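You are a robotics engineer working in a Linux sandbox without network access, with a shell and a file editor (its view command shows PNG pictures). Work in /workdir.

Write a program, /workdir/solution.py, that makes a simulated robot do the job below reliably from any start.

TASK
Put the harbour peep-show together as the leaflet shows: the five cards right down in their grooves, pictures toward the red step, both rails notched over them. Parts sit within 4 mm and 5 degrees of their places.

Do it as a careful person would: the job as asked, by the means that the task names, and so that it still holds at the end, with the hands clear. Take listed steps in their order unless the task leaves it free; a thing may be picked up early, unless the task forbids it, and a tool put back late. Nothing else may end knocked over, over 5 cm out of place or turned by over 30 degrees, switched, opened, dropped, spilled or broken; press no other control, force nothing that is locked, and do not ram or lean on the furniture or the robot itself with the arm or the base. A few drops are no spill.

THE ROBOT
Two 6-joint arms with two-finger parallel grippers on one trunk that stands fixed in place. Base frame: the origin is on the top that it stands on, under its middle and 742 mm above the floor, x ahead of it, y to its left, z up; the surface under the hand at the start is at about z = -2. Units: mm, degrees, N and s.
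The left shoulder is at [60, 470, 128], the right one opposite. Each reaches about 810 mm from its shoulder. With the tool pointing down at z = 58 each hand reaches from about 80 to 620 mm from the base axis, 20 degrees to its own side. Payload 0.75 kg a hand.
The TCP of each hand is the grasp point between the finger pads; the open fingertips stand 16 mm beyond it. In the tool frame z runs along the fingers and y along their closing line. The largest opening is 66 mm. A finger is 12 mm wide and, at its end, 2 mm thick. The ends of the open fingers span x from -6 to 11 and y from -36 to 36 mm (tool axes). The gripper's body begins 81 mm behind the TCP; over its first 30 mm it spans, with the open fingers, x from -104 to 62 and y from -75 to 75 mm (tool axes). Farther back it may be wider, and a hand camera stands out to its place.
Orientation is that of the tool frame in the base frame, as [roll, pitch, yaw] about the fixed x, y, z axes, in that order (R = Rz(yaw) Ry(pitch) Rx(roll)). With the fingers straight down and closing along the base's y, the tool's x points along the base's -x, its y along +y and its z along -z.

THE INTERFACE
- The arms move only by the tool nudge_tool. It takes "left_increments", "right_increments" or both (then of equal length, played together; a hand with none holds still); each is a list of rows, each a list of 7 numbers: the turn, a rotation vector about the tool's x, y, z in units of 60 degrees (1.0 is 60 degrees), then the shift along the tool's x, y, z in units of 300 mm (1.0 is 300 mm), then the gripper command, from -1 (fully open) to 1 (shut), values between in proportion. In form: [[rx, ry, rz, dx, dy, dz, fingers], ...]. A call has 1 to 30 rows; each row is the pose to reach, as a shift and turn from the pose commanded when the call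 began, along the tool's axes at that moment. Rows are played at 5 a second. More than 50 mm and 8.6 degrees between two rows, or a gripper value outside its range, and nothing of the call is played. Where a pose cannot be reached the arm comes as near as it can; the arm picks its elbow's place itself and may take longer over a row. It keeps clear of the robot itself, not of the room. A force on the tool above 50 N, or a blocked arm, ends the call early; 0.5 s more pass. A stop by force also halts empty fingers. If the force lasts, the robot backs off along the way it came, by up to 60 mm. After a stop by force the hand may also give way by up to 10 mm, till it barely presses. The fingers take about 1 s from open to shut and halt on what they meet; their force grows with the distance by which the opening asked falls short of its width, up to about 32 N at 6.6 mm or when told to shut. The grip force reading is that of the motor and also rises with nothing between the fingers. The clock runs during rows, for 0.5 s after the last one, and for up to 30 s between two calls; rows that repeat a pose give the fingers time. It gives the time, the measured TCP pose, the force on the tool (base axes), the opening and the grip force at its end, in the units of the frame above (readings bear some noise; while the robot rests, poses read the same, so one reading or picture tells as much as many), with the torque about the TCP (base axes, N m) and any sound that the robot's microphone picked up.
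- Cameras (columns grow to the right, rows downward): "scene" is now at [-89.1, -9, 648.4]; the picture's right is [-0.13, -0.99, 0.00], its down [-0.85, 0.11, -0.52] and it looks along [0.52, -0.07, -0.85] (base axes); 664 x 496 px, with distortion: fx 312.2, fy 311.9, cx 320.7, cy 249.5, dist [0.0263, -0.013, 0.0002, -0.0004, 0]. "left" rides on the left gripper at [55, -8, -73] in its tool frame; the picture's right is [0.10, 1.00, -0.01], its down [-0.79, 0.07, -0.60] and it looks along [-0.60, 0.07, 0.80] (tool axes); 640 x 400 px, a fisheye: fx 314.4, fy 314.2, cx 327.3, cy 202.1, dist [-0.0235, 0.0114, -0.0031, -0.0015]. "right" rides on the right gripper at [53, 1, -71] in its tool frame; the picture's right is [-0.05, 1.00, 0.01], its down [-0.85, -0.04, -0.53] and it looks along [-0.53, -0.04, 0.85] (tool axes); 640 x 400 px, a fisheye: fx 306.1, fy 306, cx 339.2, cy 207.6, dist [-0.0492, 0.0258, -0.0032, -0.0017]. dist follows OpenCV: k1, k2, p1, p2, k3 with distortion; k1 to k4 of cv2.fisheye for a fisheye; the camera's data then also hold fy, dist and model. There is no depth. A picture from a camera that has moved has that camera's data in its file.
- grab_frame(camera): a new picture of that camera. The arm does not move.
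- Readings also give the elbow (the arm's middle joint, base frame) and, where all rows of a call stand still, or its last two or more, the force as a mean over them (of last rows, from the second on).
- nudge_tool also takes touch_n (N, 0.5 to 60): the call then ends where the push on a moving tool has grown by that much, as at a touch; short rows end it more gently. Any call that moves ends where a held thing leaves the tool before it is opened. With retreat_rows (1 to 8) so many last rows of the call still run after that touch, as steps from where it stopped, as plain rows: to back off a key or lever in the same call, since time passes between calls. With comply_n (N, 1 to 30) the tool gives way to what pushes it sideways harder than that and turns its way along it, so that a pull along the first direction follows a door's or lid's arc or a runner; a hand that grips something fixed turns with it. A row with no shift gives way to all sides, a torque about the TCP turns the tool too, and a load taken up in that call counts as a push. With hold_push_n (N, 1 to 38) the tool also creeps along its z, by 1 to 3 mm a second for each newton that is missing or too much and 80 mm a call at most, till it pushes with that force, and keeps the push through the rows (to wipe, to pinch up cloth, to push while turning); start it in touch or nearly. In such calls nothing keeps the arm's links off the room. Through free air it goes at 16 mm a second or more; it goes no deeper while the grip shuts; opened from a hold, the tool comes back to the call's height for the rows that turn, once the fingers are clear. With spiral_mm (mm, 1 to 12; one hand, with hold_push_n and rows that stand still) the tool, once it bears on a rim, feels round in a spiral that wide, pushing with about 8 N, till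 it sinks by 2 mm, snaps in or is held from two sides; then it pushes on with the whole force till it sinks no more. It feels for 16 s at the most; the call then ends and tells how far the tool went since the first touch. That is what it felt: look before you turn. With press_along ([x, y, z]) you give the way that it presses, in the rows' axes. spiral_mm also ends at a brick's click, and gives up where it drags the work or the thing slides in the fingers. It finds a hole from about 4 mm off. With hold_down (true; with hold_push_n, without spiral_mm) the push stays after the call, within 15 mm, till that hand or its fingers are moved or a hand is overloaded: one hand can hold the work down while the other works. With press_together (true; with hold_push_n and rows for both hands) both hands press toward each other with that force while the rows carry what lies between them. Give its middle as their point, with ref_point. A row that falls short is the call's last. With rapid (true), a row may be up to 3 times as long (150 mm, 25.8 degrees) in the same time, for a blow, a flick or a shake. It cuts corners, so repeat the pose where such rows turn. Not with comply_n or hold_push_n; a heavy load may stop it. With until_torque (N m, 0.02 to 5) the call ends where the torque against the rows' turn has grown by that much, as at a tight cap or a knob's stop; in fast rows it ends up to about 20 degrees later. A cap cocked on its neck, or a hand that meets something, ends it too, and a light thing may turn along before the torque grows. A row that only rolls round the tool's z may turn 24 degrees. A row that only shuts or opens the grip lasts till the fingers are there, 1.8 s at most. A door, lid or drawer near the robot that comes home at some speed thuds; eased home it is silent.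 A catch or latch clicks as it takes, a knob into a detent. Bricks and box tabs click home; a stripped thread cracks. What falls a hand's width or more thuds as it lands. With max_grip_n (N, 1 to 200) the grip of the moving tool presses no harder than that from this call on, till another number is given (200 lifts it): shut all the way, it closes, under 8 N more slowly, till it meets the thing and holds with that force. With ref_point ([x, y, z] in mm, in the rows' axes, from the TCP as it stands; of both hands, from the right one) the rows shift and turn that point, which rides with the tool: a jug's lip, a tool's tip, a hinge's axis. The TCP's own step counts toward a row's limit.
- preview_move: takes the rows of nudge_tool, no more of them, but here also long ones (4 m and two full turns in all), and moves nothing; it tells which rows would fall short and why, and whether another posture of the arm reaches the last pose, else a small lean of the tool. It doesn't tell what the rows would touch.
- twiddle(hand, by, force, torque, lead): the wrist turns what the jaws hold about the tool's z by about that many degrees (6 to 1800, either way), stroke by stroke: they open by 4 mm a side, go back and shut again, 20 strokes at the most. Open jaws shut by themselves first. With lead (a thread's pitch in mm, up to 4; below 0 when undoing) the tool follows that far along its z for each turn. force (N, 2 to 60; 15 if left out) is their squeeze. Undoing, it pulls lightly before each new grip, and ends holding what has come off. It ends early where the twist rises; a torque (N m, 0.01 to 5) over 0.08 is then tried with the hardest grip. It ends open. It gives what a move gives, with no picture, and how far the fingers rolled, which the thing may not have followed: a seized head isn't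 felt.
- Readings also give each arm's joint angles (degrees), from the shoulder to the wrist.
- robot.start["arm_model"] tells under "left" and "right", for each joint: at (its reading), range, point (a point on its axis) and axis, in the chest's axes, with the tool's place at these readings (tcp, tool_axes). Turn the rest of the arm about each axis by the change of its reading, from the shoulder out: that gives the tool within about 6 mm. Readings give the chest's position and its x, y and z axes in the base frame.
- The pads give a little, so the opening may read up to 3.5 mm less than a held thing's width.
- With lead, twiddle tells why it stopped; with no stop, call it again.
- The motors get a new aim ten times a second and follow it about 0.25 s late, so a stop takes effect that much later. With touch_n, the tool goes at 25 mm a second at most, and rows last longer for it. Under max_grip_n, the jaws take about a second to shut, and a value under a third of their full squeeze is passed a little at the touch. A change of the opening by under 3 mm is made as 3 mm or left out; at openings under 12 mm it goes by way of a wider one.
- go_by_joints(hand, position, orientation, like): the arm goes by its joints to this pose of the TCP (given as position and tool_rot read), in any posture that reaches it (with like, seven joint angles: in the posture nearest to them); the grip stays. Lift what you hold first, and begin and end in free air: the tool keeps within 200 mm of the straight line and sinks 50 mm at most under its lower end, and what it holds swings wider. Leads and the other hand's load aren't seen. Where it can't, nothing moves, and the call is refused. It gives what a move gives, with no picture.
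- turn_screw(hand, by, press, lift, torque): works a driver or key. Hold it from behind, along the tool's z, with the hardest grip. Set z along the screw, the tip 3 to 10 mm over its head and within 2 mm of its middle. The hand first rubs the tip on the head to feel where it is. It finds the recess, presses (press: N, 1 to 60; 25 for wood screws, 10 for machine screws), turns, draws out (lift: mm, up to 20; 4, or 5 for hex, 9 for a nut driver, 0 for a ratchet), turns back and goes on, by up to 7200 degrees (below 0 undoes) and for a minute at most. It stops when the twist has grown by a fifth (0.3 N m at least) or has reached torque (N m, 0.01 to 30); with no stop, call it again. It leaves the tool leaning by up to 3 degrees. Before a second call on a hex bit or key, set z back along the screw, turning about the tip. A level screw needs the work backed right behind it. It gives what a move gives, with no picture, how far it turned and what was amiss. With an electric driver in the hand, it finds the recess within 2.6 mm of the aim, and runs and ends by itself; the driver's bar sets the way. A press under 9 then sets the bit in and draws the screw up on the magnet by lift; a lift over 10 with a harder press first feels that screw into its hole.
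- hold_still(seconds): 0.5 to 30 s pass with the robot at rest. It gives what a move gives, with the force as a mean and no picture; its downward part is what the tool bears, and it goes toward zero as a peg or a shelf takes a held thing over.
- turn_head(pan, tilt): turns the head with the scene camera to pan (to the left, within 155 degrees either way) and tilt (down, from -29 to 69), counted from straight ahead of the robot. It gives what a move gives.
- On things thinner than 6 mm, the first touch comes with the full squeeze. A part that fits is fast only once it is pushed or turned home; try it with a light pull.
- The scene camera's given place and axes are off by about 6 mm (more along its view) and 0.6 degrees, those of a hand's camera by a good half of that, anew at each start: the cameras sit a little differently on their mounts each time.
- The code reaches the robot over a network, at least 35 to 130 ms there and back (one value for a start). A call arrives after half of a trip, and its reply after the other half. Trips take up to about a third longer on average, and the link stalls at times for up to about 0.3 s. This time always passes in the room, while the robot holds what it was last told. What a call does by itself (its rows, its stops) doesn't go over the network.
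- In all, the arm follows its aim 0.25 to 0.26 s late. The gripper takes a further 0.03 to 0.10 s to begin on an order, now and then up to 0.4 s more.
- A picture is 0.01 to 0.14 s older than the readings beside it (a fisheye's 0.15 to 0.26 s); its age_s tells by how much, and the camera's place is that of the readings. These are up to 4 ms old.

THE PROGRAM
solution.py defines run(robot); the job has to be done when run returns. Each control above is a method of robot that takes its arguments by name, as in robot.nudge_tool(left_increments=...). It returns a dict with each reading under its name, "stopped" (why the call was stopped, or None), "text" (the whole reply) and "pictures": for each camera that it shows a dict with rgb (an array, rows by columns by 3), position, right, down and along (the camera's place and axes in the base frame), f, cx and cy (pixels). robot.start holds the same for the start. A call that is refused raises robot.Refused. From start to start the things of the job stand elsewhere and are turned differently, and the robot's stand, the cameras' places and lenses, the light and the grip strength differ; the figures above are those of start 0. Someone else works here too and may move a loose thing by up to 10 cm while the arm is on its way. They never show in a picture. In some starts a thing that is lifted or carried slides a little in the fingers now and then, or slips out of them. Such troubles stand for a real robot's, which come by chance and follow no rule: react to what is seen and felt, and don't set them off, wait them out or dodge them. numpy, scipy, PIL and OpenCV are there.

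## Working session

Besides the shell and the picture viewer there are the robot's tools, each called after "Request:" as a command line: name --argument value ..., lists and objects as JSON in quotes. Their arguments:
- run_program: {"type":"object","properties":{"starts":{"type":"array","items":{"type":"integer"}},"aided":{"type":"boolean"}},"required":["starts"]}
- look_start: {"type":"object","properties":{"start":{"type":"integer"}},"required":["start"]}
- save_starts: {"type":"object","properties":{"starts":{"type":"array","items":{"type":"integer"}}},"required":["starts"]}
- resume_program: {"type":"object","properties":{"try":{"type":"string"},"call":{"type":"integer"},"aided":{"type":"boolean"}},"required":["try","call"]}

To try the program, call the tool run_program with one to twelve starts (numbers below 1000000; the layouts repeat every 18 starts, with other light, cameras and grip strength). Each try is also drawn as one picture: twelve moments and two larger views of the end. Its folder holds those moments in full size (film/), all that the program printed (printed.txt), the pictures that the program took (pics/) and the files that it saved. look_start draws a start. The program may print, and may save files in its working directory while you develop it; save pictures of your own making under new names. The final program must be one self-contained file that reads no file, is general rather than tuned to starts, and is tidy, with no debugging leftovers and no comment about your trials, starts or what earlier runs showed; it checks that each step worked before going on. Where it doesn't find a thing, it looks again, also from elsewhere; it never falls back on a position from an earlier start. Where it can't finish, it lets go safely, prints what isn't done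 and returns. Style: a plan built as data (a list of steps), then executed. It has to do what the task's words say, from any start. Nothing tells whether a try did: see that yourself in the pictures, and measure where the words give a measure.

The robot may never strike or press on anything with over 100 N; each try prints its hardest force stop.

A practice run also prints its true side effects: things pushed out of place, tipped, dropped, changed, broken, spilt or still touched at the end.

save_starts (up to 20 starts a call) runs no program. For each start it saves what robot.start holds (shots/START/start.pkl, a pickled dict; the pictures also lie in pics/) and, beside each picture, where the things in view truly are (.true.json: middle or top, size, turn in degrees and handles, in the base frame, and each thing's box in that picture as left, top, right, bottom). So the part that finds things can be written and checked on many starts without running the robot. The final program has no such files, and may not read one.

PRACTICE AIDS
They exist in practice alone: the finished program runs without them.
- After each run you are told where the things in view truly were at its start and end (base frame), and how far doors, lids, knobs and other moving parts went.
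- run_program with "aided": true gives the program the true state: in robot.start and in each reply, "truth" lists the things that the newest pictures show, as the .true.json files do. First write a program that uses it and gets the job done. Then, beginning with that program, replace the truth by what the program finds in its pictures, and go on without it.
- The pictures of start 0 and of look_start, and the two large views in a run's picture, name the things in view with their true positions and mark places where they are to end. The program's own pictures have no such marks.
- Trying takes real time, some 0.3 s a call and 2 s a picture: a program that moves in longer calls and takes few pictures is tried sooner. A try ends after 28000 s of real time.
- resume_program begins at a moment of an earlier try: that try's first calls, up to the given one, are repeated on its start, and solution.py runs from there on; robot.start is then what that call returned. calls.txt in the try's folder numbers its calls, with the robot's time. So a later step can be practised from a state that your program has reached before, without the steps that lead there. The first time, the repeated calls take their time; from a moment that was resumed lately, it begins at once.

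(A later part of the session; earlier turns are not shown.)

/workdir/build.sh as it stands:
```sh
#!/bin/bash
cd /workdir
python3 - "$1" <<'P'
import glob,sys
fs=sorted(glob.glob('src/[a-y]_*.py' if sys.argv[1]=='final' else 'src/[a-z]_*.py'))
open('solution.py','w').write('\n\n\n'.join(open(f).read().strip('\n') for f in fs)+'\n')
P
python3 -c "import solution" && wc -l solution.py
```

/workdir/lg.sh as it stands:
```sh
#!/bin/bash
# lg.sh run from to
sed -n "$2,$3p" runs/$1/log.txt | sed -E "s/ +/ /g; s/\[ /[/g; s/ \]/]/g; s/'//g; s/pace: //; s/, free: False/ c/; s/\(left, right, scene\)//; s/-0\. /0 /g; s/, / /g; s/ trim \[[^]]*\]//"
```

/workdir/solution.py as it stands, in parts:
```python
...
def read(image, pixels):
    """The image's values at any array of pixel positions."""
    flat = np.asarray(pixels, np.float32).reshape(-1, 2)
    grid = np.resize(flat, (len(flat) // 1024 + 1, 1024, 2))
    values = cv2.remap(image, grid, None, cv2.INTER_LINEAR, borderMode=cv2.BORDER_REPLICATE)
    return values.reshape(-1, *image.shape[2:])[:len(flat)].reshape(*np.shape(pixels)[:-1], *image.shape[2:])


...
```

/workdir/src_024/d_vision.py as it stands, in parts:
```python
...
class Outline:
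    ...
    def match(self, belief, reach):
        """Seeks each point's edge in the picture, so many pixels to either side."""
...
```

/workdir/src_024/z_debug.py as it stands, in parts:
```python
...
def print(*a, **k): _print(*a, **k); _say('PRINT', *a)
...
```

```bash
cd /workdir && n=$(grep -n "INSERT first rail" runs/028_start228/log.txt | head -1 | cut -d: -f1); ./lg.sh 028_start228 $((n-18)) $((n+62)) | cut -c1-170
```

```text
 al second rail 0.48 [-0.9 -0.3 5.6 -1. 24.3 1.4]
 al second rail 0.75 [0.1 0.4 -1. 0.4 -1.2 0.1]
 al second rail 0.46 [3.7 -0.7 4.3 -0.5 -6.2 1.1]
CHOOSE first rail right [0. 16.6 26.1 -127.3 127.3 0.] [11.2 41. 0. 3.] [228.6 -257.3 8.5 0. -0.2 15.5]
 mv t334 r [224. -241. 181.] err [0.5 -0.3 2.1] [0.4 0. -0.3] F [2.4 5.3 0.4] o 40.8 
 mv t334 l [139. 97. 186.] err [0.1 -0.5 -3.1] [0.5 -0.1 0.1] F [-0.5 5.7 -1.1] o 66.0 
 mv t336 r [224. -241. 95.] err [0.2 0.1 -1.9] [-0.2 0.4 -0.2] F [0.8 -0.3 2.1] o 40.8 
 LOOK 61 (right scene) | r:r 1.00 0.0 | r:s 0.87 0.6 | s:s 0.85 0.1
 al first rail 0.99 [-0.1 -0.1 0 0 0.2 -0.1]
 mv t339 r [224. -241. 65.] err [0.4 0.5 -0.6] [-0.1 0.2 0.1] F [1.5 0.7 4.0] o 40.8 
 LOOK 62 (right scene) | r:r 1.00 0.0 | r:s 0.86 0.3 | s:s 0.85 0.1
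 al first rail 0.98 [-0.1 -0.1 0.1 -0.1 0.3 0.]
 mv t341 r [224. -242. 35.] err [0. 0 0.] [-0.1 -0.1 0.] F [-0.1 0.8 3.1] o 40.8 {15 c}
 grip right 0 -> 10.2 33.1 [0.2 0.2 0.2 0. 0 0.]
 mv t345 r [224. -242. 75.] err [-0.2 -1.3 0.9] [0.2 -0.2 0.1] F [0.0 -0.5 -5.4] o 10.2 {20 c}
 mv t347 r [224. -243. 181.] err [-1.8 -1.6 1.8] [0.2 -0.1 0.1] F [0.4 0.3 -4.6] o 10.2 
 LOOK 63 (right scene) | r:s 0.89 0.6 | s:s 0.86 0.2
 al first rail 0.91 [0.1 0.2 0.1 0.7 -0.2 -0.2]
INSERT first rail
 mv t354 r [257. -86. 181.] err [-0.5 0.8 -5.8] [-1. 0.3 0.2] F [-2.7 -6.2 -3.4] o 10.2 
 mv t354 l [139. 97. 186.] err [0 -0.8 5.] [-0.6 0. -0.1] F [-0.3 -2.4 -1.0] o 66.0 
 LOOK 64  | l:l 0.99 0.0 | l:s 0.78 0.4 | r:s 0.88 1.0 | s:s 0.87 0.1
 al first rail 0.70 [0.1 -0.3 0.3 -0.7 -0.1 0.]
 al first rail 0.77 [1.2 0.1 0.1 -0.7 -2.4 0.3]
 al first rail 0.78 [1.2 -0.1 0.1 -0.6 -2.8 0.2]
 miss first rail [[1.0 -0.2 40.5] [0.5 -0.3 38.2]]
 mv t358 r [257. -86. 170.] err [0.7 1.1 -0.1] [0. 0 -0.1] F [3.9 7.4 1.1] o 10.2 {25 free: np.True_}
 LOOK 65  | l:l 0.99 0.0 | l:s 0.79 0.3 | r:s 0.87 0.2 | s:s 0.86 0.0
 al first rail 0.82 [0. 0. 0. 0.1 -0.2 -0.]
 al first rail 0.81 [-0.5 -0.1 0.2 0.1 0.8 -0.2]
 al first rail 0.77 [0.1 0.1 0.1 0.1 -0.4 -0.1]
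 miss first rail [[-1.5 0.7 34.3] [-1.1 0.7 34.8]]
 mv t362 r [257. -86. 157.] err [0.9 -0.5 -1.2] [0.2 -0.3 -0.3] F [0.4 1.2 1.5] o 10.2 {8.0 free: np.True_}
 LOOK 66  | l:l 0.99 0.0 | l:s 0.78 0.1 | r:s 0.86 0.3 | s:s 0.86 0.0
 al first rail 0.82 [-0.1 0 -0.2 -0.1 0.2 -0.]
 al first rail 0.82 [-0.1 0 -0.2 -0.1 0.4 0.]
 al first rail 0.75 [-1.2 -0.3 0. -0.2 2.7 -0.1]
 miss first rail [[0.2 1.1 20.0] [0.7 1.1 20.4]]
 mv t365 r [257. -86. 153.] err [0.2 0.3 0.4] [0. 0. -0.] F [0.0 0.1 1.6] o 10.2 {8.0 free: np.True_}
 mv t366 r [257. -86. 150.] err [-0.3 -0.4 -0.2] [-0.1 0.1 -0.] F [0.2 1.6 2.4] o 10.2 {8.0 free: np.False_}
 mv t368 r [257. -86. 147.] err [-0.6 -0.9 -0.4] [-0.1 0.1 -0.1] F [0.3 2.0 3.3] o 10.2 {8.0 free: np.False_}
 mv t369 r [257. -86. 144.] err [-0.2 -0.3 0.4] [-0.1 0.1 -0.1] F [0.3 1.1 2.0] o 10.2 {8.0 free: np.False_}
 LOOK 67  | l:l 0.99 0.0 | l:s 0.78 0.0 | r:s 0.88 0.3 | s:s 0.86 0.0
 al first rail 0.81 [0. 0. -0.3 -0.2 0 -0.]
 al first rail 0.82 [-0.5 -0.2 -0.1 -0.2 0.8 -0.1]
 al first rail 0.84 [0.1 0. -0.3 -0.2 -0.3 -0.1]
 miss first rail [[0.3 -0.2 8.9] [0.4 -0.2 8.3]]
 mv t373 r [257. -85. 139.] err [0.1 -0.4 0.6] [-0.1 0.2 0.] F [1.0 1.1 2.8] o 10.2 {8.0 free: np.False_}
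 mv t374 r [257. -85. 133.] err [0.8 -0.4 3.2] [-0.2 -0.1 0.] F [2.1 0.5 10.5] o 10.2 {8.0 free: np.False_}
 LOOK 68  | l:l 0.99 0.0 | l:s 0.78 0.1 | r:s 0.86 0.3 | s:s 0.86 0.1
 al first rail 0.81 [0. 0 0. 0.1 -0.1 0.1]
 al first rail 0.79 [-0.5 -0.2 0.2 0 0.7 0.1]
 al first rail 0.73 [-0.1 -0.1 0.1 0.1 0.2 0.2]
 miss first rail [[0.7 1.0 0.0] [0.4 1.0 0.5]]
 grip right 28 -> 28.2 0.0 [-0.1 0.6 -1. -0.3 0 -0.]
 mv t380 r [258. -85. 187.] err [-1.4 -0.8 -0.5] [-0.4 0. 0.2] F [0.3 -0.4 -3.6] o 28.2 {20 c}
 LOOK 69  | l:l 0.99 0.0 | r:r 0.97 0.0 | l:s 0.78 0.0 | r:s 0.85 0.4 | s:s 0.86 0.1
 al first rail 0.75 [5.6 -0.3 0.6 -0.3 -1.2 -0.]
 al first rail 0.70 [3.9 -0.5 1. -0.4 3.8 -0.3]
 al first rail 0.75 [6. -0.3 0.5 -0.2 -1.3 -0.1]
SHIFT 69 first rail stage [5.4 -0.2 0.6 -0.3 -1.2 -0.]
 miss first rail [[6.3 0.7 1.0] [6.0 0.7 0.8]]
 mv t387 l [135. 145. 186.] err [0. 0.3 1.7] [-0.4 0.1 0.] F [1.8 -5.9 1.1] o 66.0 
 mv t387 r [163. -234. 186.] err [-1. -1.5 4.5] [0.9 -0.3 -0.1] F [2.3 4.4 2.5] o 66.0 
PRINT fir 6.3 0.7 1.0
PRINT Could not notch the right rail over the cards: the first rail did not stay in its seat.
 mv t388 l [135. 145. 186.] err [-0.2 -0.4 -4.] [0.6 0 0.] F [0.2 1.1 -1.1] o 66.0 
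 mv t388 r [163. -234. 186.] err [0.6 0.2 -2.2] [-0.4 -0.1 0.4] F [-0.4 -2.5 -0.3] o 66.0 
 LOOK 70  | l:l 0.99 0.0 | r:r 0.97 0.0 | l:s 0.80 0.2 | r:s 0.81 0.5 | s:s 0.87 0.2
CHOOSE first rail right [0. 16.6 26.1 -127.3 127.3 0.] [11.2 41. 0. 3.] [242.1 -92.9 110.7 -1. -1. -85.8]
 mv t397 r [258. -90. 181.] err [-0.1 -0.6 -4.7] [-1. 0.5 -0.1] F [-3.7 -6.7 -3.3] o 41.1 
 mv t397 l [139. 97. 186.] err [0.3 -0.4 -2.5] [0.5 0 0.1] F [-0.4 5.1 -3.0] o 66.0 
 mv t398 r [258. -90. 197.] err [-0.4 -0.1 -0.5] [-0.2 0.1 -0.2] F [0.1 -0.7 -3.5] o 41.1 
 LOOK 71 (right scene) | r:r 1.00 0.0 | r:s 0.85 1.0 | s:s 0.86 0.0
 al first rail 0.75 [0.1 0.7 -0.4 -0.2 0. 0.7]
 al first rail 0.74 [0.4 3.1 -4.1 0.8 0.5 0.6]
 al first rail 0.77 [0.2 2. -2.2 0.1 0.5 0.9]
 miss first rail [[7.2 1.3 0.8] [5.3 1.3 0.2]]
 mv t401 r [259. -90. 166.] err [0.4 0.3 1.] [0.4 -0.1 -0.] F [1.0 1.6 2.7] o 41.1 
 LOOK 72 (right scene) | r:r 0.99 0.0 | r:s 0.85 0.3 | s:s 0.85 0.1
 al first rail 0.80 [0.4 0.2 -0.4 0.2 -0.9 -0.7]
```

```bash
cd /workdir && n=$(grep -n "INSERT first rail" runs/028_start228/log.txt | head -1 | cut -d: -f1); ./lg.sh 028_start228 $((n+63)) $((n+76)) | cut -c1-170; cat vw.py; cat v2.py
```

```text
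 al first rail 0.80 [0.5 1.2 -1.8 0.6 -1. -0.7]
 al first rail 0.81 [0.5 0.7 -1.2 0.4 -0.9 -0.7]
 miss first rail [[6.8 1.6 0.3] [6.5 1.6 0.0]]
 mv t404 r [259. -91. 136.] err [0.7 -0.1 -0.9] [0.1 -0.2 0.1] F [0.3 0.1 2.3] o 41.1 {15 c}
 grip right 0 -> 10.5 32.7 [2.2 0 2.5 0.5 0.5 -0.1]
 mv t408 r [258. -92. 173.] err [-0.9 -0.7 0.7] [0. -0.1 0.2] F [-0.1 -1.3 -4.0] o 10.5 {20 c}
 LOOK 73 (right scene) | r:s 0.85 1.1 | s:s 0.86 0.2
 al first rail 0.62 [1.3 1.4 2. -0.9 -1.2 0.5]
 al first rail 0.67 [1.6 -2.3 1.4 -1.6 -2.5 -0.2]
 al first rail 0.68 [1.1 -9.5 6.7 -9.7 -2.7 -1.2]
 miss first rail [[9.3 -1.1 43.4] [9.1 -1.1 39.7]]
INSERT first rail
 mv t411 r [257. -85. 177.] err [0.3 0.2 0.3] [0 0. 0.2] F [3.1 7.7 1.5] o 10.5 
 mv t411 l [139. 97. 186.] err [-0.3 0.3 3.8] [-0.4 0.1 -0.1] F [0.3 -5.5 1.8] o 66.0 
# vw.py run "51l 51r 55s" zoom cols [o] [part]
from dev import *
D=load(sys.argv[1]); f=float(sys.argv[3]); ims=[]; ov=len(sys.argv)>5 and sys.argv[5]=='o'; part=sys.argv[6] if len(sys.argv)>6 else None
for w in sys.argv[2].split():
    k=int(w[:-1]); c=dict(l='left',r='right',s='scene')[w[-1]]; E=revive(D,k,ov)
    im=overlay(E,c,f) if ov else raw(E,c,f)
    if part:
        P=E.belief.pose(part,E.shapes[part].corners.mean(0))[:3,3]; uv=E.pictures[c].project(carry(inverse(E.belief.pose(c+' camera')),P))
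        if c!='scene': uv=E.pictures[c].size-uv
        im=cv2.getRectSubPix(im,(640,440),tuple(map(float,uv*f)))
    cv2.putText(im,w,(5,20),0,.7,(255,255,255),2); ims.append(im)
mont(ims,int(sys.argv[4]),'v/a.png')
# v2.py run "34r 35r" zoom cols  x y z (stage coords) [o]
from dev import *
D=load(sys.argv[1]); f=float(sys.argv[3]); ims=[]; ov=len(sys.argv)>6
for w in sys.argv[2].split():
  k=int(w[:-1]); c=dict(l='left',r='right',s='scene')[w[-1]]; E=revive(D,k,True)
  for p in sys.argv[5].split(';'):
    im=overlay(E,c,f) if ov else raw(E,c,f)
    P=E.belief.pose('stage',tuple(map(float,p.split())))[:3,3]; uv=E.pictures[c].project(carry(inverse(E.belief.pose(c+' camera')),P))
    if c!='scene': uv=E.pictures[c].size-uv
    im=cv2.getRectSubPix(im,(400,320),tuple(map(float,uv*f)))
    cv2.putText(im,w+' '+p,(5,20),0,.6,(255,255,255),2); ims.append(im)
mont(ims,int(sys.argv[4]),'v/a.png')
```

```bash
cd /workdir && cat src/d_vision.py
```

```text
# ---------------------------------------------------------------- matching shapes to pictures

class Outline:
    """The points on a thing's edges that should show in a picture, with the colours on either side."""

    def __init__(self, eyes, camera, name):
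        self.name, self.viewer, self.picture = name, camera + " camera", eyes.pictures[camera]
        shape, size = eyes.shapes[name], eyes.belief.size(name)
        pose = eyes.belief.relative(name, self.viewer)[0]
        places = carry(pose, size * shape.points)
        index = np.nonzero(self.picture.shows(self.picture.project(places)))[0]
        places = places[index]
        pixels = self.picture.project(places)
        along = self.picture.project(places + shape.tangents[index] @ pose[:3, :3].T) - pixels
        normals = unit(along)[:, ::-1] * (-1, 1)
        probes = pixels[:, None] + normals[:, None] * np.array([[-1.3], [-0.05], [0.05], [1.3]])
        depth, material, colour = eyes.expect(camera, probes)
        distance = np.linalg.norm(places, axis=1)
        jumps = np.linalg.norm(np.diff(colour, axis=1), axis=2)
        crease, (near, far) = material[:, 0] == material[:, 3], np.sort(depth[:, 1:3], 1).T
        plain = (jumps[:, [0, 2]] < 18) | (~crease & (far > near + 5))[:, None] & (depth[:, 1:3] == near[:, None])
        good = (far > distance - 0.6) & (jumps[:, 1] > 20) & plain.all(1)
        good &= (material != MATERIALS.index("vague")).all(1)
        good &= np.linalg.norm(along, axis=1) * distance > 0.25 * self.picture.focal[0]
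        if name not in HANDS:
            good &= (material != MATERIALS.index("robot")).all(1) & (read(self.picture.black, probes).min(1) < 0.5)
        self.points, self.edges = shape.points[index[good]], shape.edges[index[good]]
        self.normals, self.zoom = normals[good], self.picture.focal[0] / distance[good]
        self.tones, self.known = tone(colour[good, ::3]), material[good, ::3, None] > 0
        self.leeway, self.worth = np.where(crease[good], 0, 0.5), np.where(crease[good], 0.3, 1)
        if name in HANDS:
            self.known = material[good, ::3, None] == MATERIALS.index("robot")
        self.targets = self.found = None

    def likeness(self, image, pixels, gap, chosen=slice(None)):
        """How well the picture at these pixels shows each point's edge, from 0 to 1."""
        sides = [read(image, pixels + sign * gap * self.normals[chosen]) for sign in (-1, 1)]
        due = [np.where(self.known[chosen, i], self.tones[chosen, i], side) for i, side in enumerate(sides)]
        seen, due = sides[1] - sides[0], due[1] - due[0]
        due[..., 0] += np.clip(2 * seen[..., 0] - due[..., 0], -self.leeway[chosen], self.leeway[chosen])
        strength, full = (np.sqrt(np.einsum("...i,...i", v, v)) + 1e-3 for v in (seen, due))
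        agreement = np.maximum(np.einsum("...i,...i", seen, due) / strength / full, 0)
        return agreement ** 3 * np.minimum(strength / (0.5 * full + 0.06), 1)

    def linear(self, belief):
        """The points' pixels, how they move across their edges with the thing's twist, and that twist."""
        pose, twists = belief.relative(self.name, self.viewer)
        points = belief.size(self.name) * self.points
        pixels = self.picture.project(carry(pose, points + 0.01 * np.eye(4)[:, None, 1:]))
        slopes = ((pixels[1:] - pixels[0]) * self.normals).sum(2).T / 0.01
        return pixels[0], np.hstack([slopes, np.cross(points, slopes)]), twists

    def match(self, belief, reach):
        """Seeks each point's edge in the picture, so many pixels to either side."""
        pixels = self.linear(belief)[0]
        steps = np.arange(-reach - 1.5, reach + 1.6, 0.5)
        lines = pixels + steps[:, None, None] * self.normals
        profile = read(self.picture.rgb, lines)
        slope = np.linalg.norm(profile[4:] - profile[:-4], axis=2)
        likeness = self.likeness(self.picture.sharp, lines[3:-3], 1.6)
        peaks = (slope[1:-1] >= slope[2:]) & (slope[1:-1] > slope[:-2]) & (slope[1:-1] > 9) & (likeness > 0.3)
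        score = peaks * likeness * np.exp(-(steps[3:-3, None] / reach) ** 2)
        best, each = score.argmax(0), np.arange(len(pixels))
        before, top, after = (slope[best + i, each] for i in range(3))
        low, high = profile[best, each].sum(1), profile[best + 6, each].sum(1)
        glare = 0.25 * (high - low) / (high + low + 1)
        offset = steps[best + 3] + np.clip(0.25 * (before - after) / np.minimum(before - 2 * top + after, -1e-6), -1, 1)
        self.targets, self.found = pixels + self.normals * (offset + glare)[:, None], score.max(0) > 0

    def misses(self, pixels):
        return np.where(self.found, ((pixels - self.targets) * self.normals).sum(1), 1e3)

    def evidence(self, belief, tolerance):
        """Normal equations in the unknowns, allowing for outliers and for errors that points share."""
        pixels, slopes, twists = self.linear(belief)
        misses = self.misses(pixels)
        weights = 1 / (1 + (misses / np.hypot(tolerance, 0.3 * self.zoom)) ** 2) ** 2
        sharing = np.bincount(self.edges, weights)[self.edges]
        weights /= 0.35 ** 2 + sharing * (0.25 ** 2 + (0.2 * self.zoom) ** 2)
        matrix, vector = slopes.T @ (slopes * weights[:, None]), slopes.T @ (weights * misses)
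        damping = np.linalg.inv(np.eye(6) + matrix * spread(0.12, 0.05) ** 2)
        return twists.T @ damping @ matrix @ twists, twists.T @ damping @ vector


class Eyes:
    """Keeps the belief in line with the newest pictures."""

    def __init__(self, belief):
        self.belief, self.pictures, self.shapes = belief, {}, dict(SHAPES)
        self.random = np.random.default_rng(0)

    def expect(self, camera, pixels):
        """Distance, material and colour that the belief predicts at these pixels."""
        belief, eye = self.belief, self.belief.pose(camera + " camera")
        rays = self.pictures[camera].rays(pixels).reshape(-1, 3) @ eye[:3, :3].T
        depth, material, up = np.full(len(rays), np.inf), np.zeros(len(rays), int), np.zeros(len(rays))
        for name, shape in self.shapes.items():
            if belief.knows(name):
                pose, size = belief.pose(name), belief.size(name)
                reach, kind, normal = shape.cast(carry(inverse(pose), eye[:3, 3]) / size, rays @ pose[:3, :3])
                nearer = reach * size < depth
                depth[nearer], material[nearer] = reach[nearer] * size, kind[nearer]
                up[nearer] = normal[nearer] @ pose[2, :3]
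        colour = PALETTE[material] * (0.62 + 0.38 * np.maximum(up, 0))[:, None]
        grid = pixels.shape[:-1]
        return depth.reshape(grid), material.reshape(grid), colour.reshape(*grid, 3)

    def outlines(self, cameras, names):
        outlines = [Outline(self, camera, name) for camera in cameras for name in names]
        return [outline for outline in outlines if len(outline.points) > 5]

    def search(self, outlines, root):
        """Tries many states that the belief allows; gives the best, in standard deviations."""
        views = [outline.linear(self.belief) for outline in outlines]
        count = sum(len(outline.points) for outline in outlines)
        swing = sum(twists.T @ slopes.T @ slopes @ twists for _, slopes, twists in views) / count
        values, modes = np.linalg.eigh(root.T @ swing @ root)
        if values.sum() < 1.0:
            return np.zeros(len(root))
        modes, widths = modes[:, values > 0.2], np.sqrt(values[values > 0.2])
        picks = [np.nonzero(self.random.random(len(outline.points)) < 240 / count)[0] for outline in outlines]

        def rate(states, soft):
            total = 0
            for outline, chosen in zip(outlines, picks):
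                pose, twists = self.belief.relative(outline.name, outline.viewer)
                points = self.belief.size(outline.name) * outline.points
                middle, steps = points.mean(0), states @ (twists @ root @ modes).T
                turned = (points[chosen] - middle) @ Rotation.from_rotvec(-steps[:, 3:]).as_matrix()
                moved = turned + (middle + steps[:, :3] + np.cross(steps[:, 3:], middle))[:, None]
                pixels = outline.picture.project(carry(pose, moved))
                image, gap = (outline.picture.soft, 3.0) if soft else (outline.picture.sharp, 1.6)
                total = total + outline.likeness(image, pixels, gap, chosen).sum(1)
            return total / sum(map(len, picks)) - 0.002 * (states ** 2).sum(1)

        trials = int(np.clip(20 * np.prod(1 + widths), 200, 4000))
        states = np.vstack([0 * widths, 1.2 * self.random.normal(size=(trials, len(widths)))])
        for radius, keep in ((2.0, 30), (1.2, 12), (0.7, 6), (0.4, 3)):
            best = states[np.argsort(-rate(states, soft=radius > 1 and widths.max() > 2.5))[:keep]]
            jitter = self.random.normal(size=(min(trials, 600) // keep, keep, len(widths)))
            states = np.vstack([best, *(best + jitter * np.minimum(radius / widths, 0.5))])
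        return modes @ states[rate(states, soft=False).argmax()]

    def align(self, cameras, names, least=0.0):
        """Fits these things to the pictures. Gives the share of their edges that was found; a poor fit
        leaves the belief as it was."""
        outlines = self.outlines(cameras, names)
        if sum(len(outline.points) for outline in outlines) < 25:
            return 0.0
        before, belief, root = self.belief.copy(), self.belief, self.belief.root()
        state = self.search(outlines, root)
        belief.shift(root @ state)
        matrix = np.eye(len(root))
        for reach, renew in ((5, True), (4, False)) * int(state.any()) + ((3, False), (3, False), (2, True)):
            outlines = self.outlines(cameras, names) if renew else outlines
            for outline in outlines:
                outline.match(belief, reach)
            for tolerance in (reach, 0.7 * reach, 0.5 * reach):
                matrix, vector = np.eye(len(root)), state.copy()
                for outline in outlines:
                    weight, pull = outline.evidence(belief, tolerance)
                    matrix += root.T @ weight @ root
                    vector += root.T @ pull
                step = -np.linalg.solve(matrix, vector)
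                state += step
                belief.shift(root @ step)
        belief.cov = root @ np.linalg.solve(matrix, root.T)
        hits = sum(o.worth @ (abs(o.misses(o.linear(belief)[0])) < np.hypot(1.0, 0.4 * o.zoom)) for o in outlines)
        share = hits / max(sum(outline.worth.sum() for outline in outlines), 20)
        if share < least:
            belief.become(before)
        return share

    def suppose(self, name, pose):
        """Takes the thing to be at this pose; one that is not known yet is taken to rest on the board."""
        if not self.belief.knows(name):
            self.belief.put(name, "board", np.eye(4), spread(0, 0))
        self.belief.local[name] = inverse(self.belief.pose(self.belief.parent[name])) @ pose

    def recognise(self, cameras, name, guesses, about, least, enough=0.88):
        """Fits one guess after another till one is good enough, and keeps the best. `about` is the place on
        the thing that their doubts refer to. Tells whether the thing was found."""
        belief = self.belief
        start = best = belief.copy()
        for guess in guesses:
            belief.become(start)
            self.suppose(name, guess.pose)
            belief.loosen(name, guess.doubt, guess.pose @ about)
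            score = self.align(cameras, [name]) - guess.handicap
            if score > least:
                least, best = score, belief.copy()
            if score > enough:
                break
        belief.become(best)
        return best is not start

    def colouring(self, cameras, card, pose):
        """How well the pictures show a card's colour at this pose, from 0 to 1."""
        before, scores = self.belief.copy(), []
        self.suppose(card, pose)
        for camera in cameras:
            picture = self.pictures[camera]
            places = carry(self.belief.relative(card, camera + " camera")[0], self.belief.scale * SHAPES[card].filling)
            pixels = picture.project(places)
            seen = picture.shows(pixels) & (self.expect(camera, pixels)[1] == MATERIALS.index(card))
            scores += list(alike(read(picture.sharp, pixels), COLOURS[card])[seen & (read(picture.black, pixels) < 0.5)])
        self.belief.become(before)
        return np.sum(scores) / max(len(scores), 20)

    def spot(self, camera, name, rest, height, count):
        """Seeks a thing by its colours all over the work top, at any heading. `rest` is how it lies, with
        its middle at the origin, and `height` the height of that. Once the board is known, its felt serves
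        as the colour standard. Gives the likeliest poses."""
        picture, shape, size, cell = self.pictures[camera], self.shapes[name], self.belief.scale, 2.5
        ground = np.dstack(np.meshgrid(np.arange(-60, 600, cell), np.arange(-480, 480, cell), height, indexing="ij"))
        pixels = picture.project(carry(inverse(self.belief.pose(camera + " camera")), ground))
        tones, known = read(picture.sharp, pixels), self.expect(camera, pixels)[1]
        felt = picture.shows(pixels) & (known == MATERIALS.index("felt")) & (read(picture.black, pixels) < 0.5)
        if felt.sum() > 500:
            tones += tone(COLOURS["felt"]) - np.median(tones[felt], 0)
        span = np.arange(-50, 51) * cell / size
        rays = unit(np.dstack(np.meshgrid(span, span, -1e4, indexing="ij"))).reshape(-1, 3)
        plan = shape.cast(carry(inverse(rest), (0, 0, 1e4)), rays @ rest[:3, :3])[1].reshape(len(span), -1)
        layers = []
        for material in np.nonzero(np.bincount(plan.ravel())[2:] > 60)[0] + 2:
            inside = np.float32(plan == material)
            around = cv2.dilate(inside, np.ones((17, 17))) - cv2.dilate(inside, np.ones((11, 11)))
            new = picture.shows(pixels) & (cv2.dilate(np.uint8(known == material), np.ones((5, 5))) == 0)
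            low, high = TONE_RANGES[MATERIALS[material]]
            match = np.clip(0.5 + 8 * np.minimum(tones - low, high - tones).min(2), 0, 1)
            layers.append((np.float32(new * match), inside / inside.sum() - around / around.sum()))
        headings, scores, found = np.arange(0, 360, 4), [], []
        for heading in headings:
            spin = cv2.getRotationMatrix2D((50, 50), float(heading), 1)
            scores.append(np.mean([cv2.filter2D(image, -1, cv2.warpAffine(stencil, spin, stencil.shape))
                                   for image, stencil in layers], 0))
        headings, scores = headings[np.argmax(scores, 0)], np.max(scores, 0)
        while len(found) < count and scores.max() > 0.5:
            best = np.unravel_index(scores.argmax(), scores.shape)
            found.append(frame(ground[best]) @ turn("z", headings[best]) @ scaled(rest, size))
            scores[shape.distance(carry(inverse(found[-1]), ground) / size) < 30] = 0
        return found

    def flatten(self, camera, pose, size):
        """The picture of a rectangle round a pose in its y-z plane, at a pixel a millimetre, and what of it is in view."""
        picture = self.pictures[camera]
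        up, left = np.meshgrid(*(side / 2 - np.arange(side) for side in size), indexing="ij")
        pixels = picture.project(carry(inverse(self.belief.pose(camera + " camera")) @ pose, np.dstack([0 * up, left, up])))
        return read(picture.rgb, pixels), picture.shows(pixels)

    def sheet(self, camera, guess):
        """The pose of the white leaflet in the plane of a guess, if it is there."""
        rgb, seen = self.flatten(camera, guess, (440, 860))
        paper = seen & (rgb.min(2) > 0.68 * rgb.max(2)) & (rgb.max(2) > 0.55 * np.percentile(rgb.max(2), 90))
        rows, columns = fullest(paper - 0.4 * seen, SHEET)
        if paper[rows, columns].mean() < 0.55:
            return None
        up, left = (np.subtract(paper.shape, SHEET) / 2) - (rows.start, columns.start)
        return guess @ frame((0, left, up))

    def ink(self, camera, panel):
        """The hue of the strongest ink in one of the leaflet's pictures, against that of the paper."""
        rgb, seen = self.flatten(camera, panel, np.add(PANEL, 56))
        paper = np.percentile(rgb.reshape(-1, 3), 80, axis=0)
        pixels = rgb[fullest(seen & ((rgb / paper).min(2) < 0.75), PANEL)].reshape(-1, 3)
        strongest = pixels[np.argsort((pixels / paper).min(1))[:400]]
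        return (tone(strongest).mean(0) - tone(paper))[1:]


def fullest(image, size):
    """The window of this size in which an image sums highest."""
    sums = cv2.matchTemplate(np.float32(image), np.ones(size, np.float32), cv2.TM_CCORR)
    return tuple(slice(first, first + side) for first, side in zip(np.unravel_index(sums.argmax(), sums.shape), size))


def card_order(inks):
    """The cards that these inks stand for, and how clearly they are told apart."""
    hues = tone([COLOURS[card] for card in CARDS])[:, 1:]
    order = linear_sum_assignment(-np.array(inks) @ hues.T)[1]
    margin = min((inks[i] - inks[j]) @ unit(hues[order[i]] - hues[order[j]]) for i, j in combinations(range(5), 2))
    return [CARDS[index] for index in order], margin
```

```bash
cd /workdir && python3 v2.py 028_start228 "68s 69s 70s 68l 69l 70l" 5 3 "6 -52 125"
```

```text
(no output)
```

View /workdir/v/a.png

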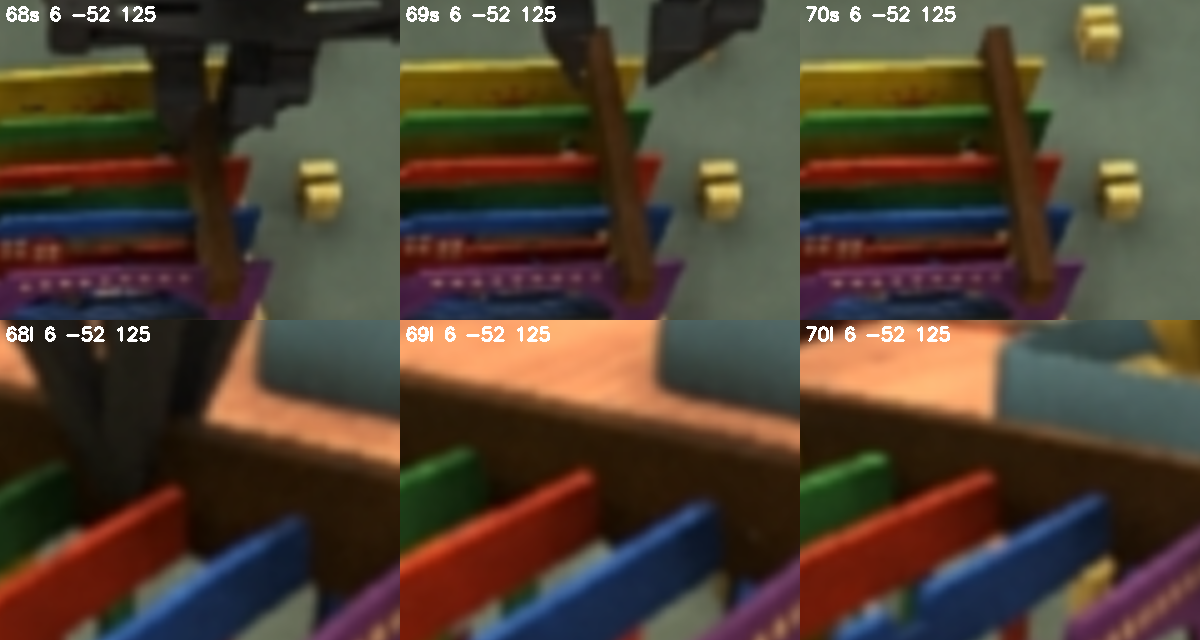

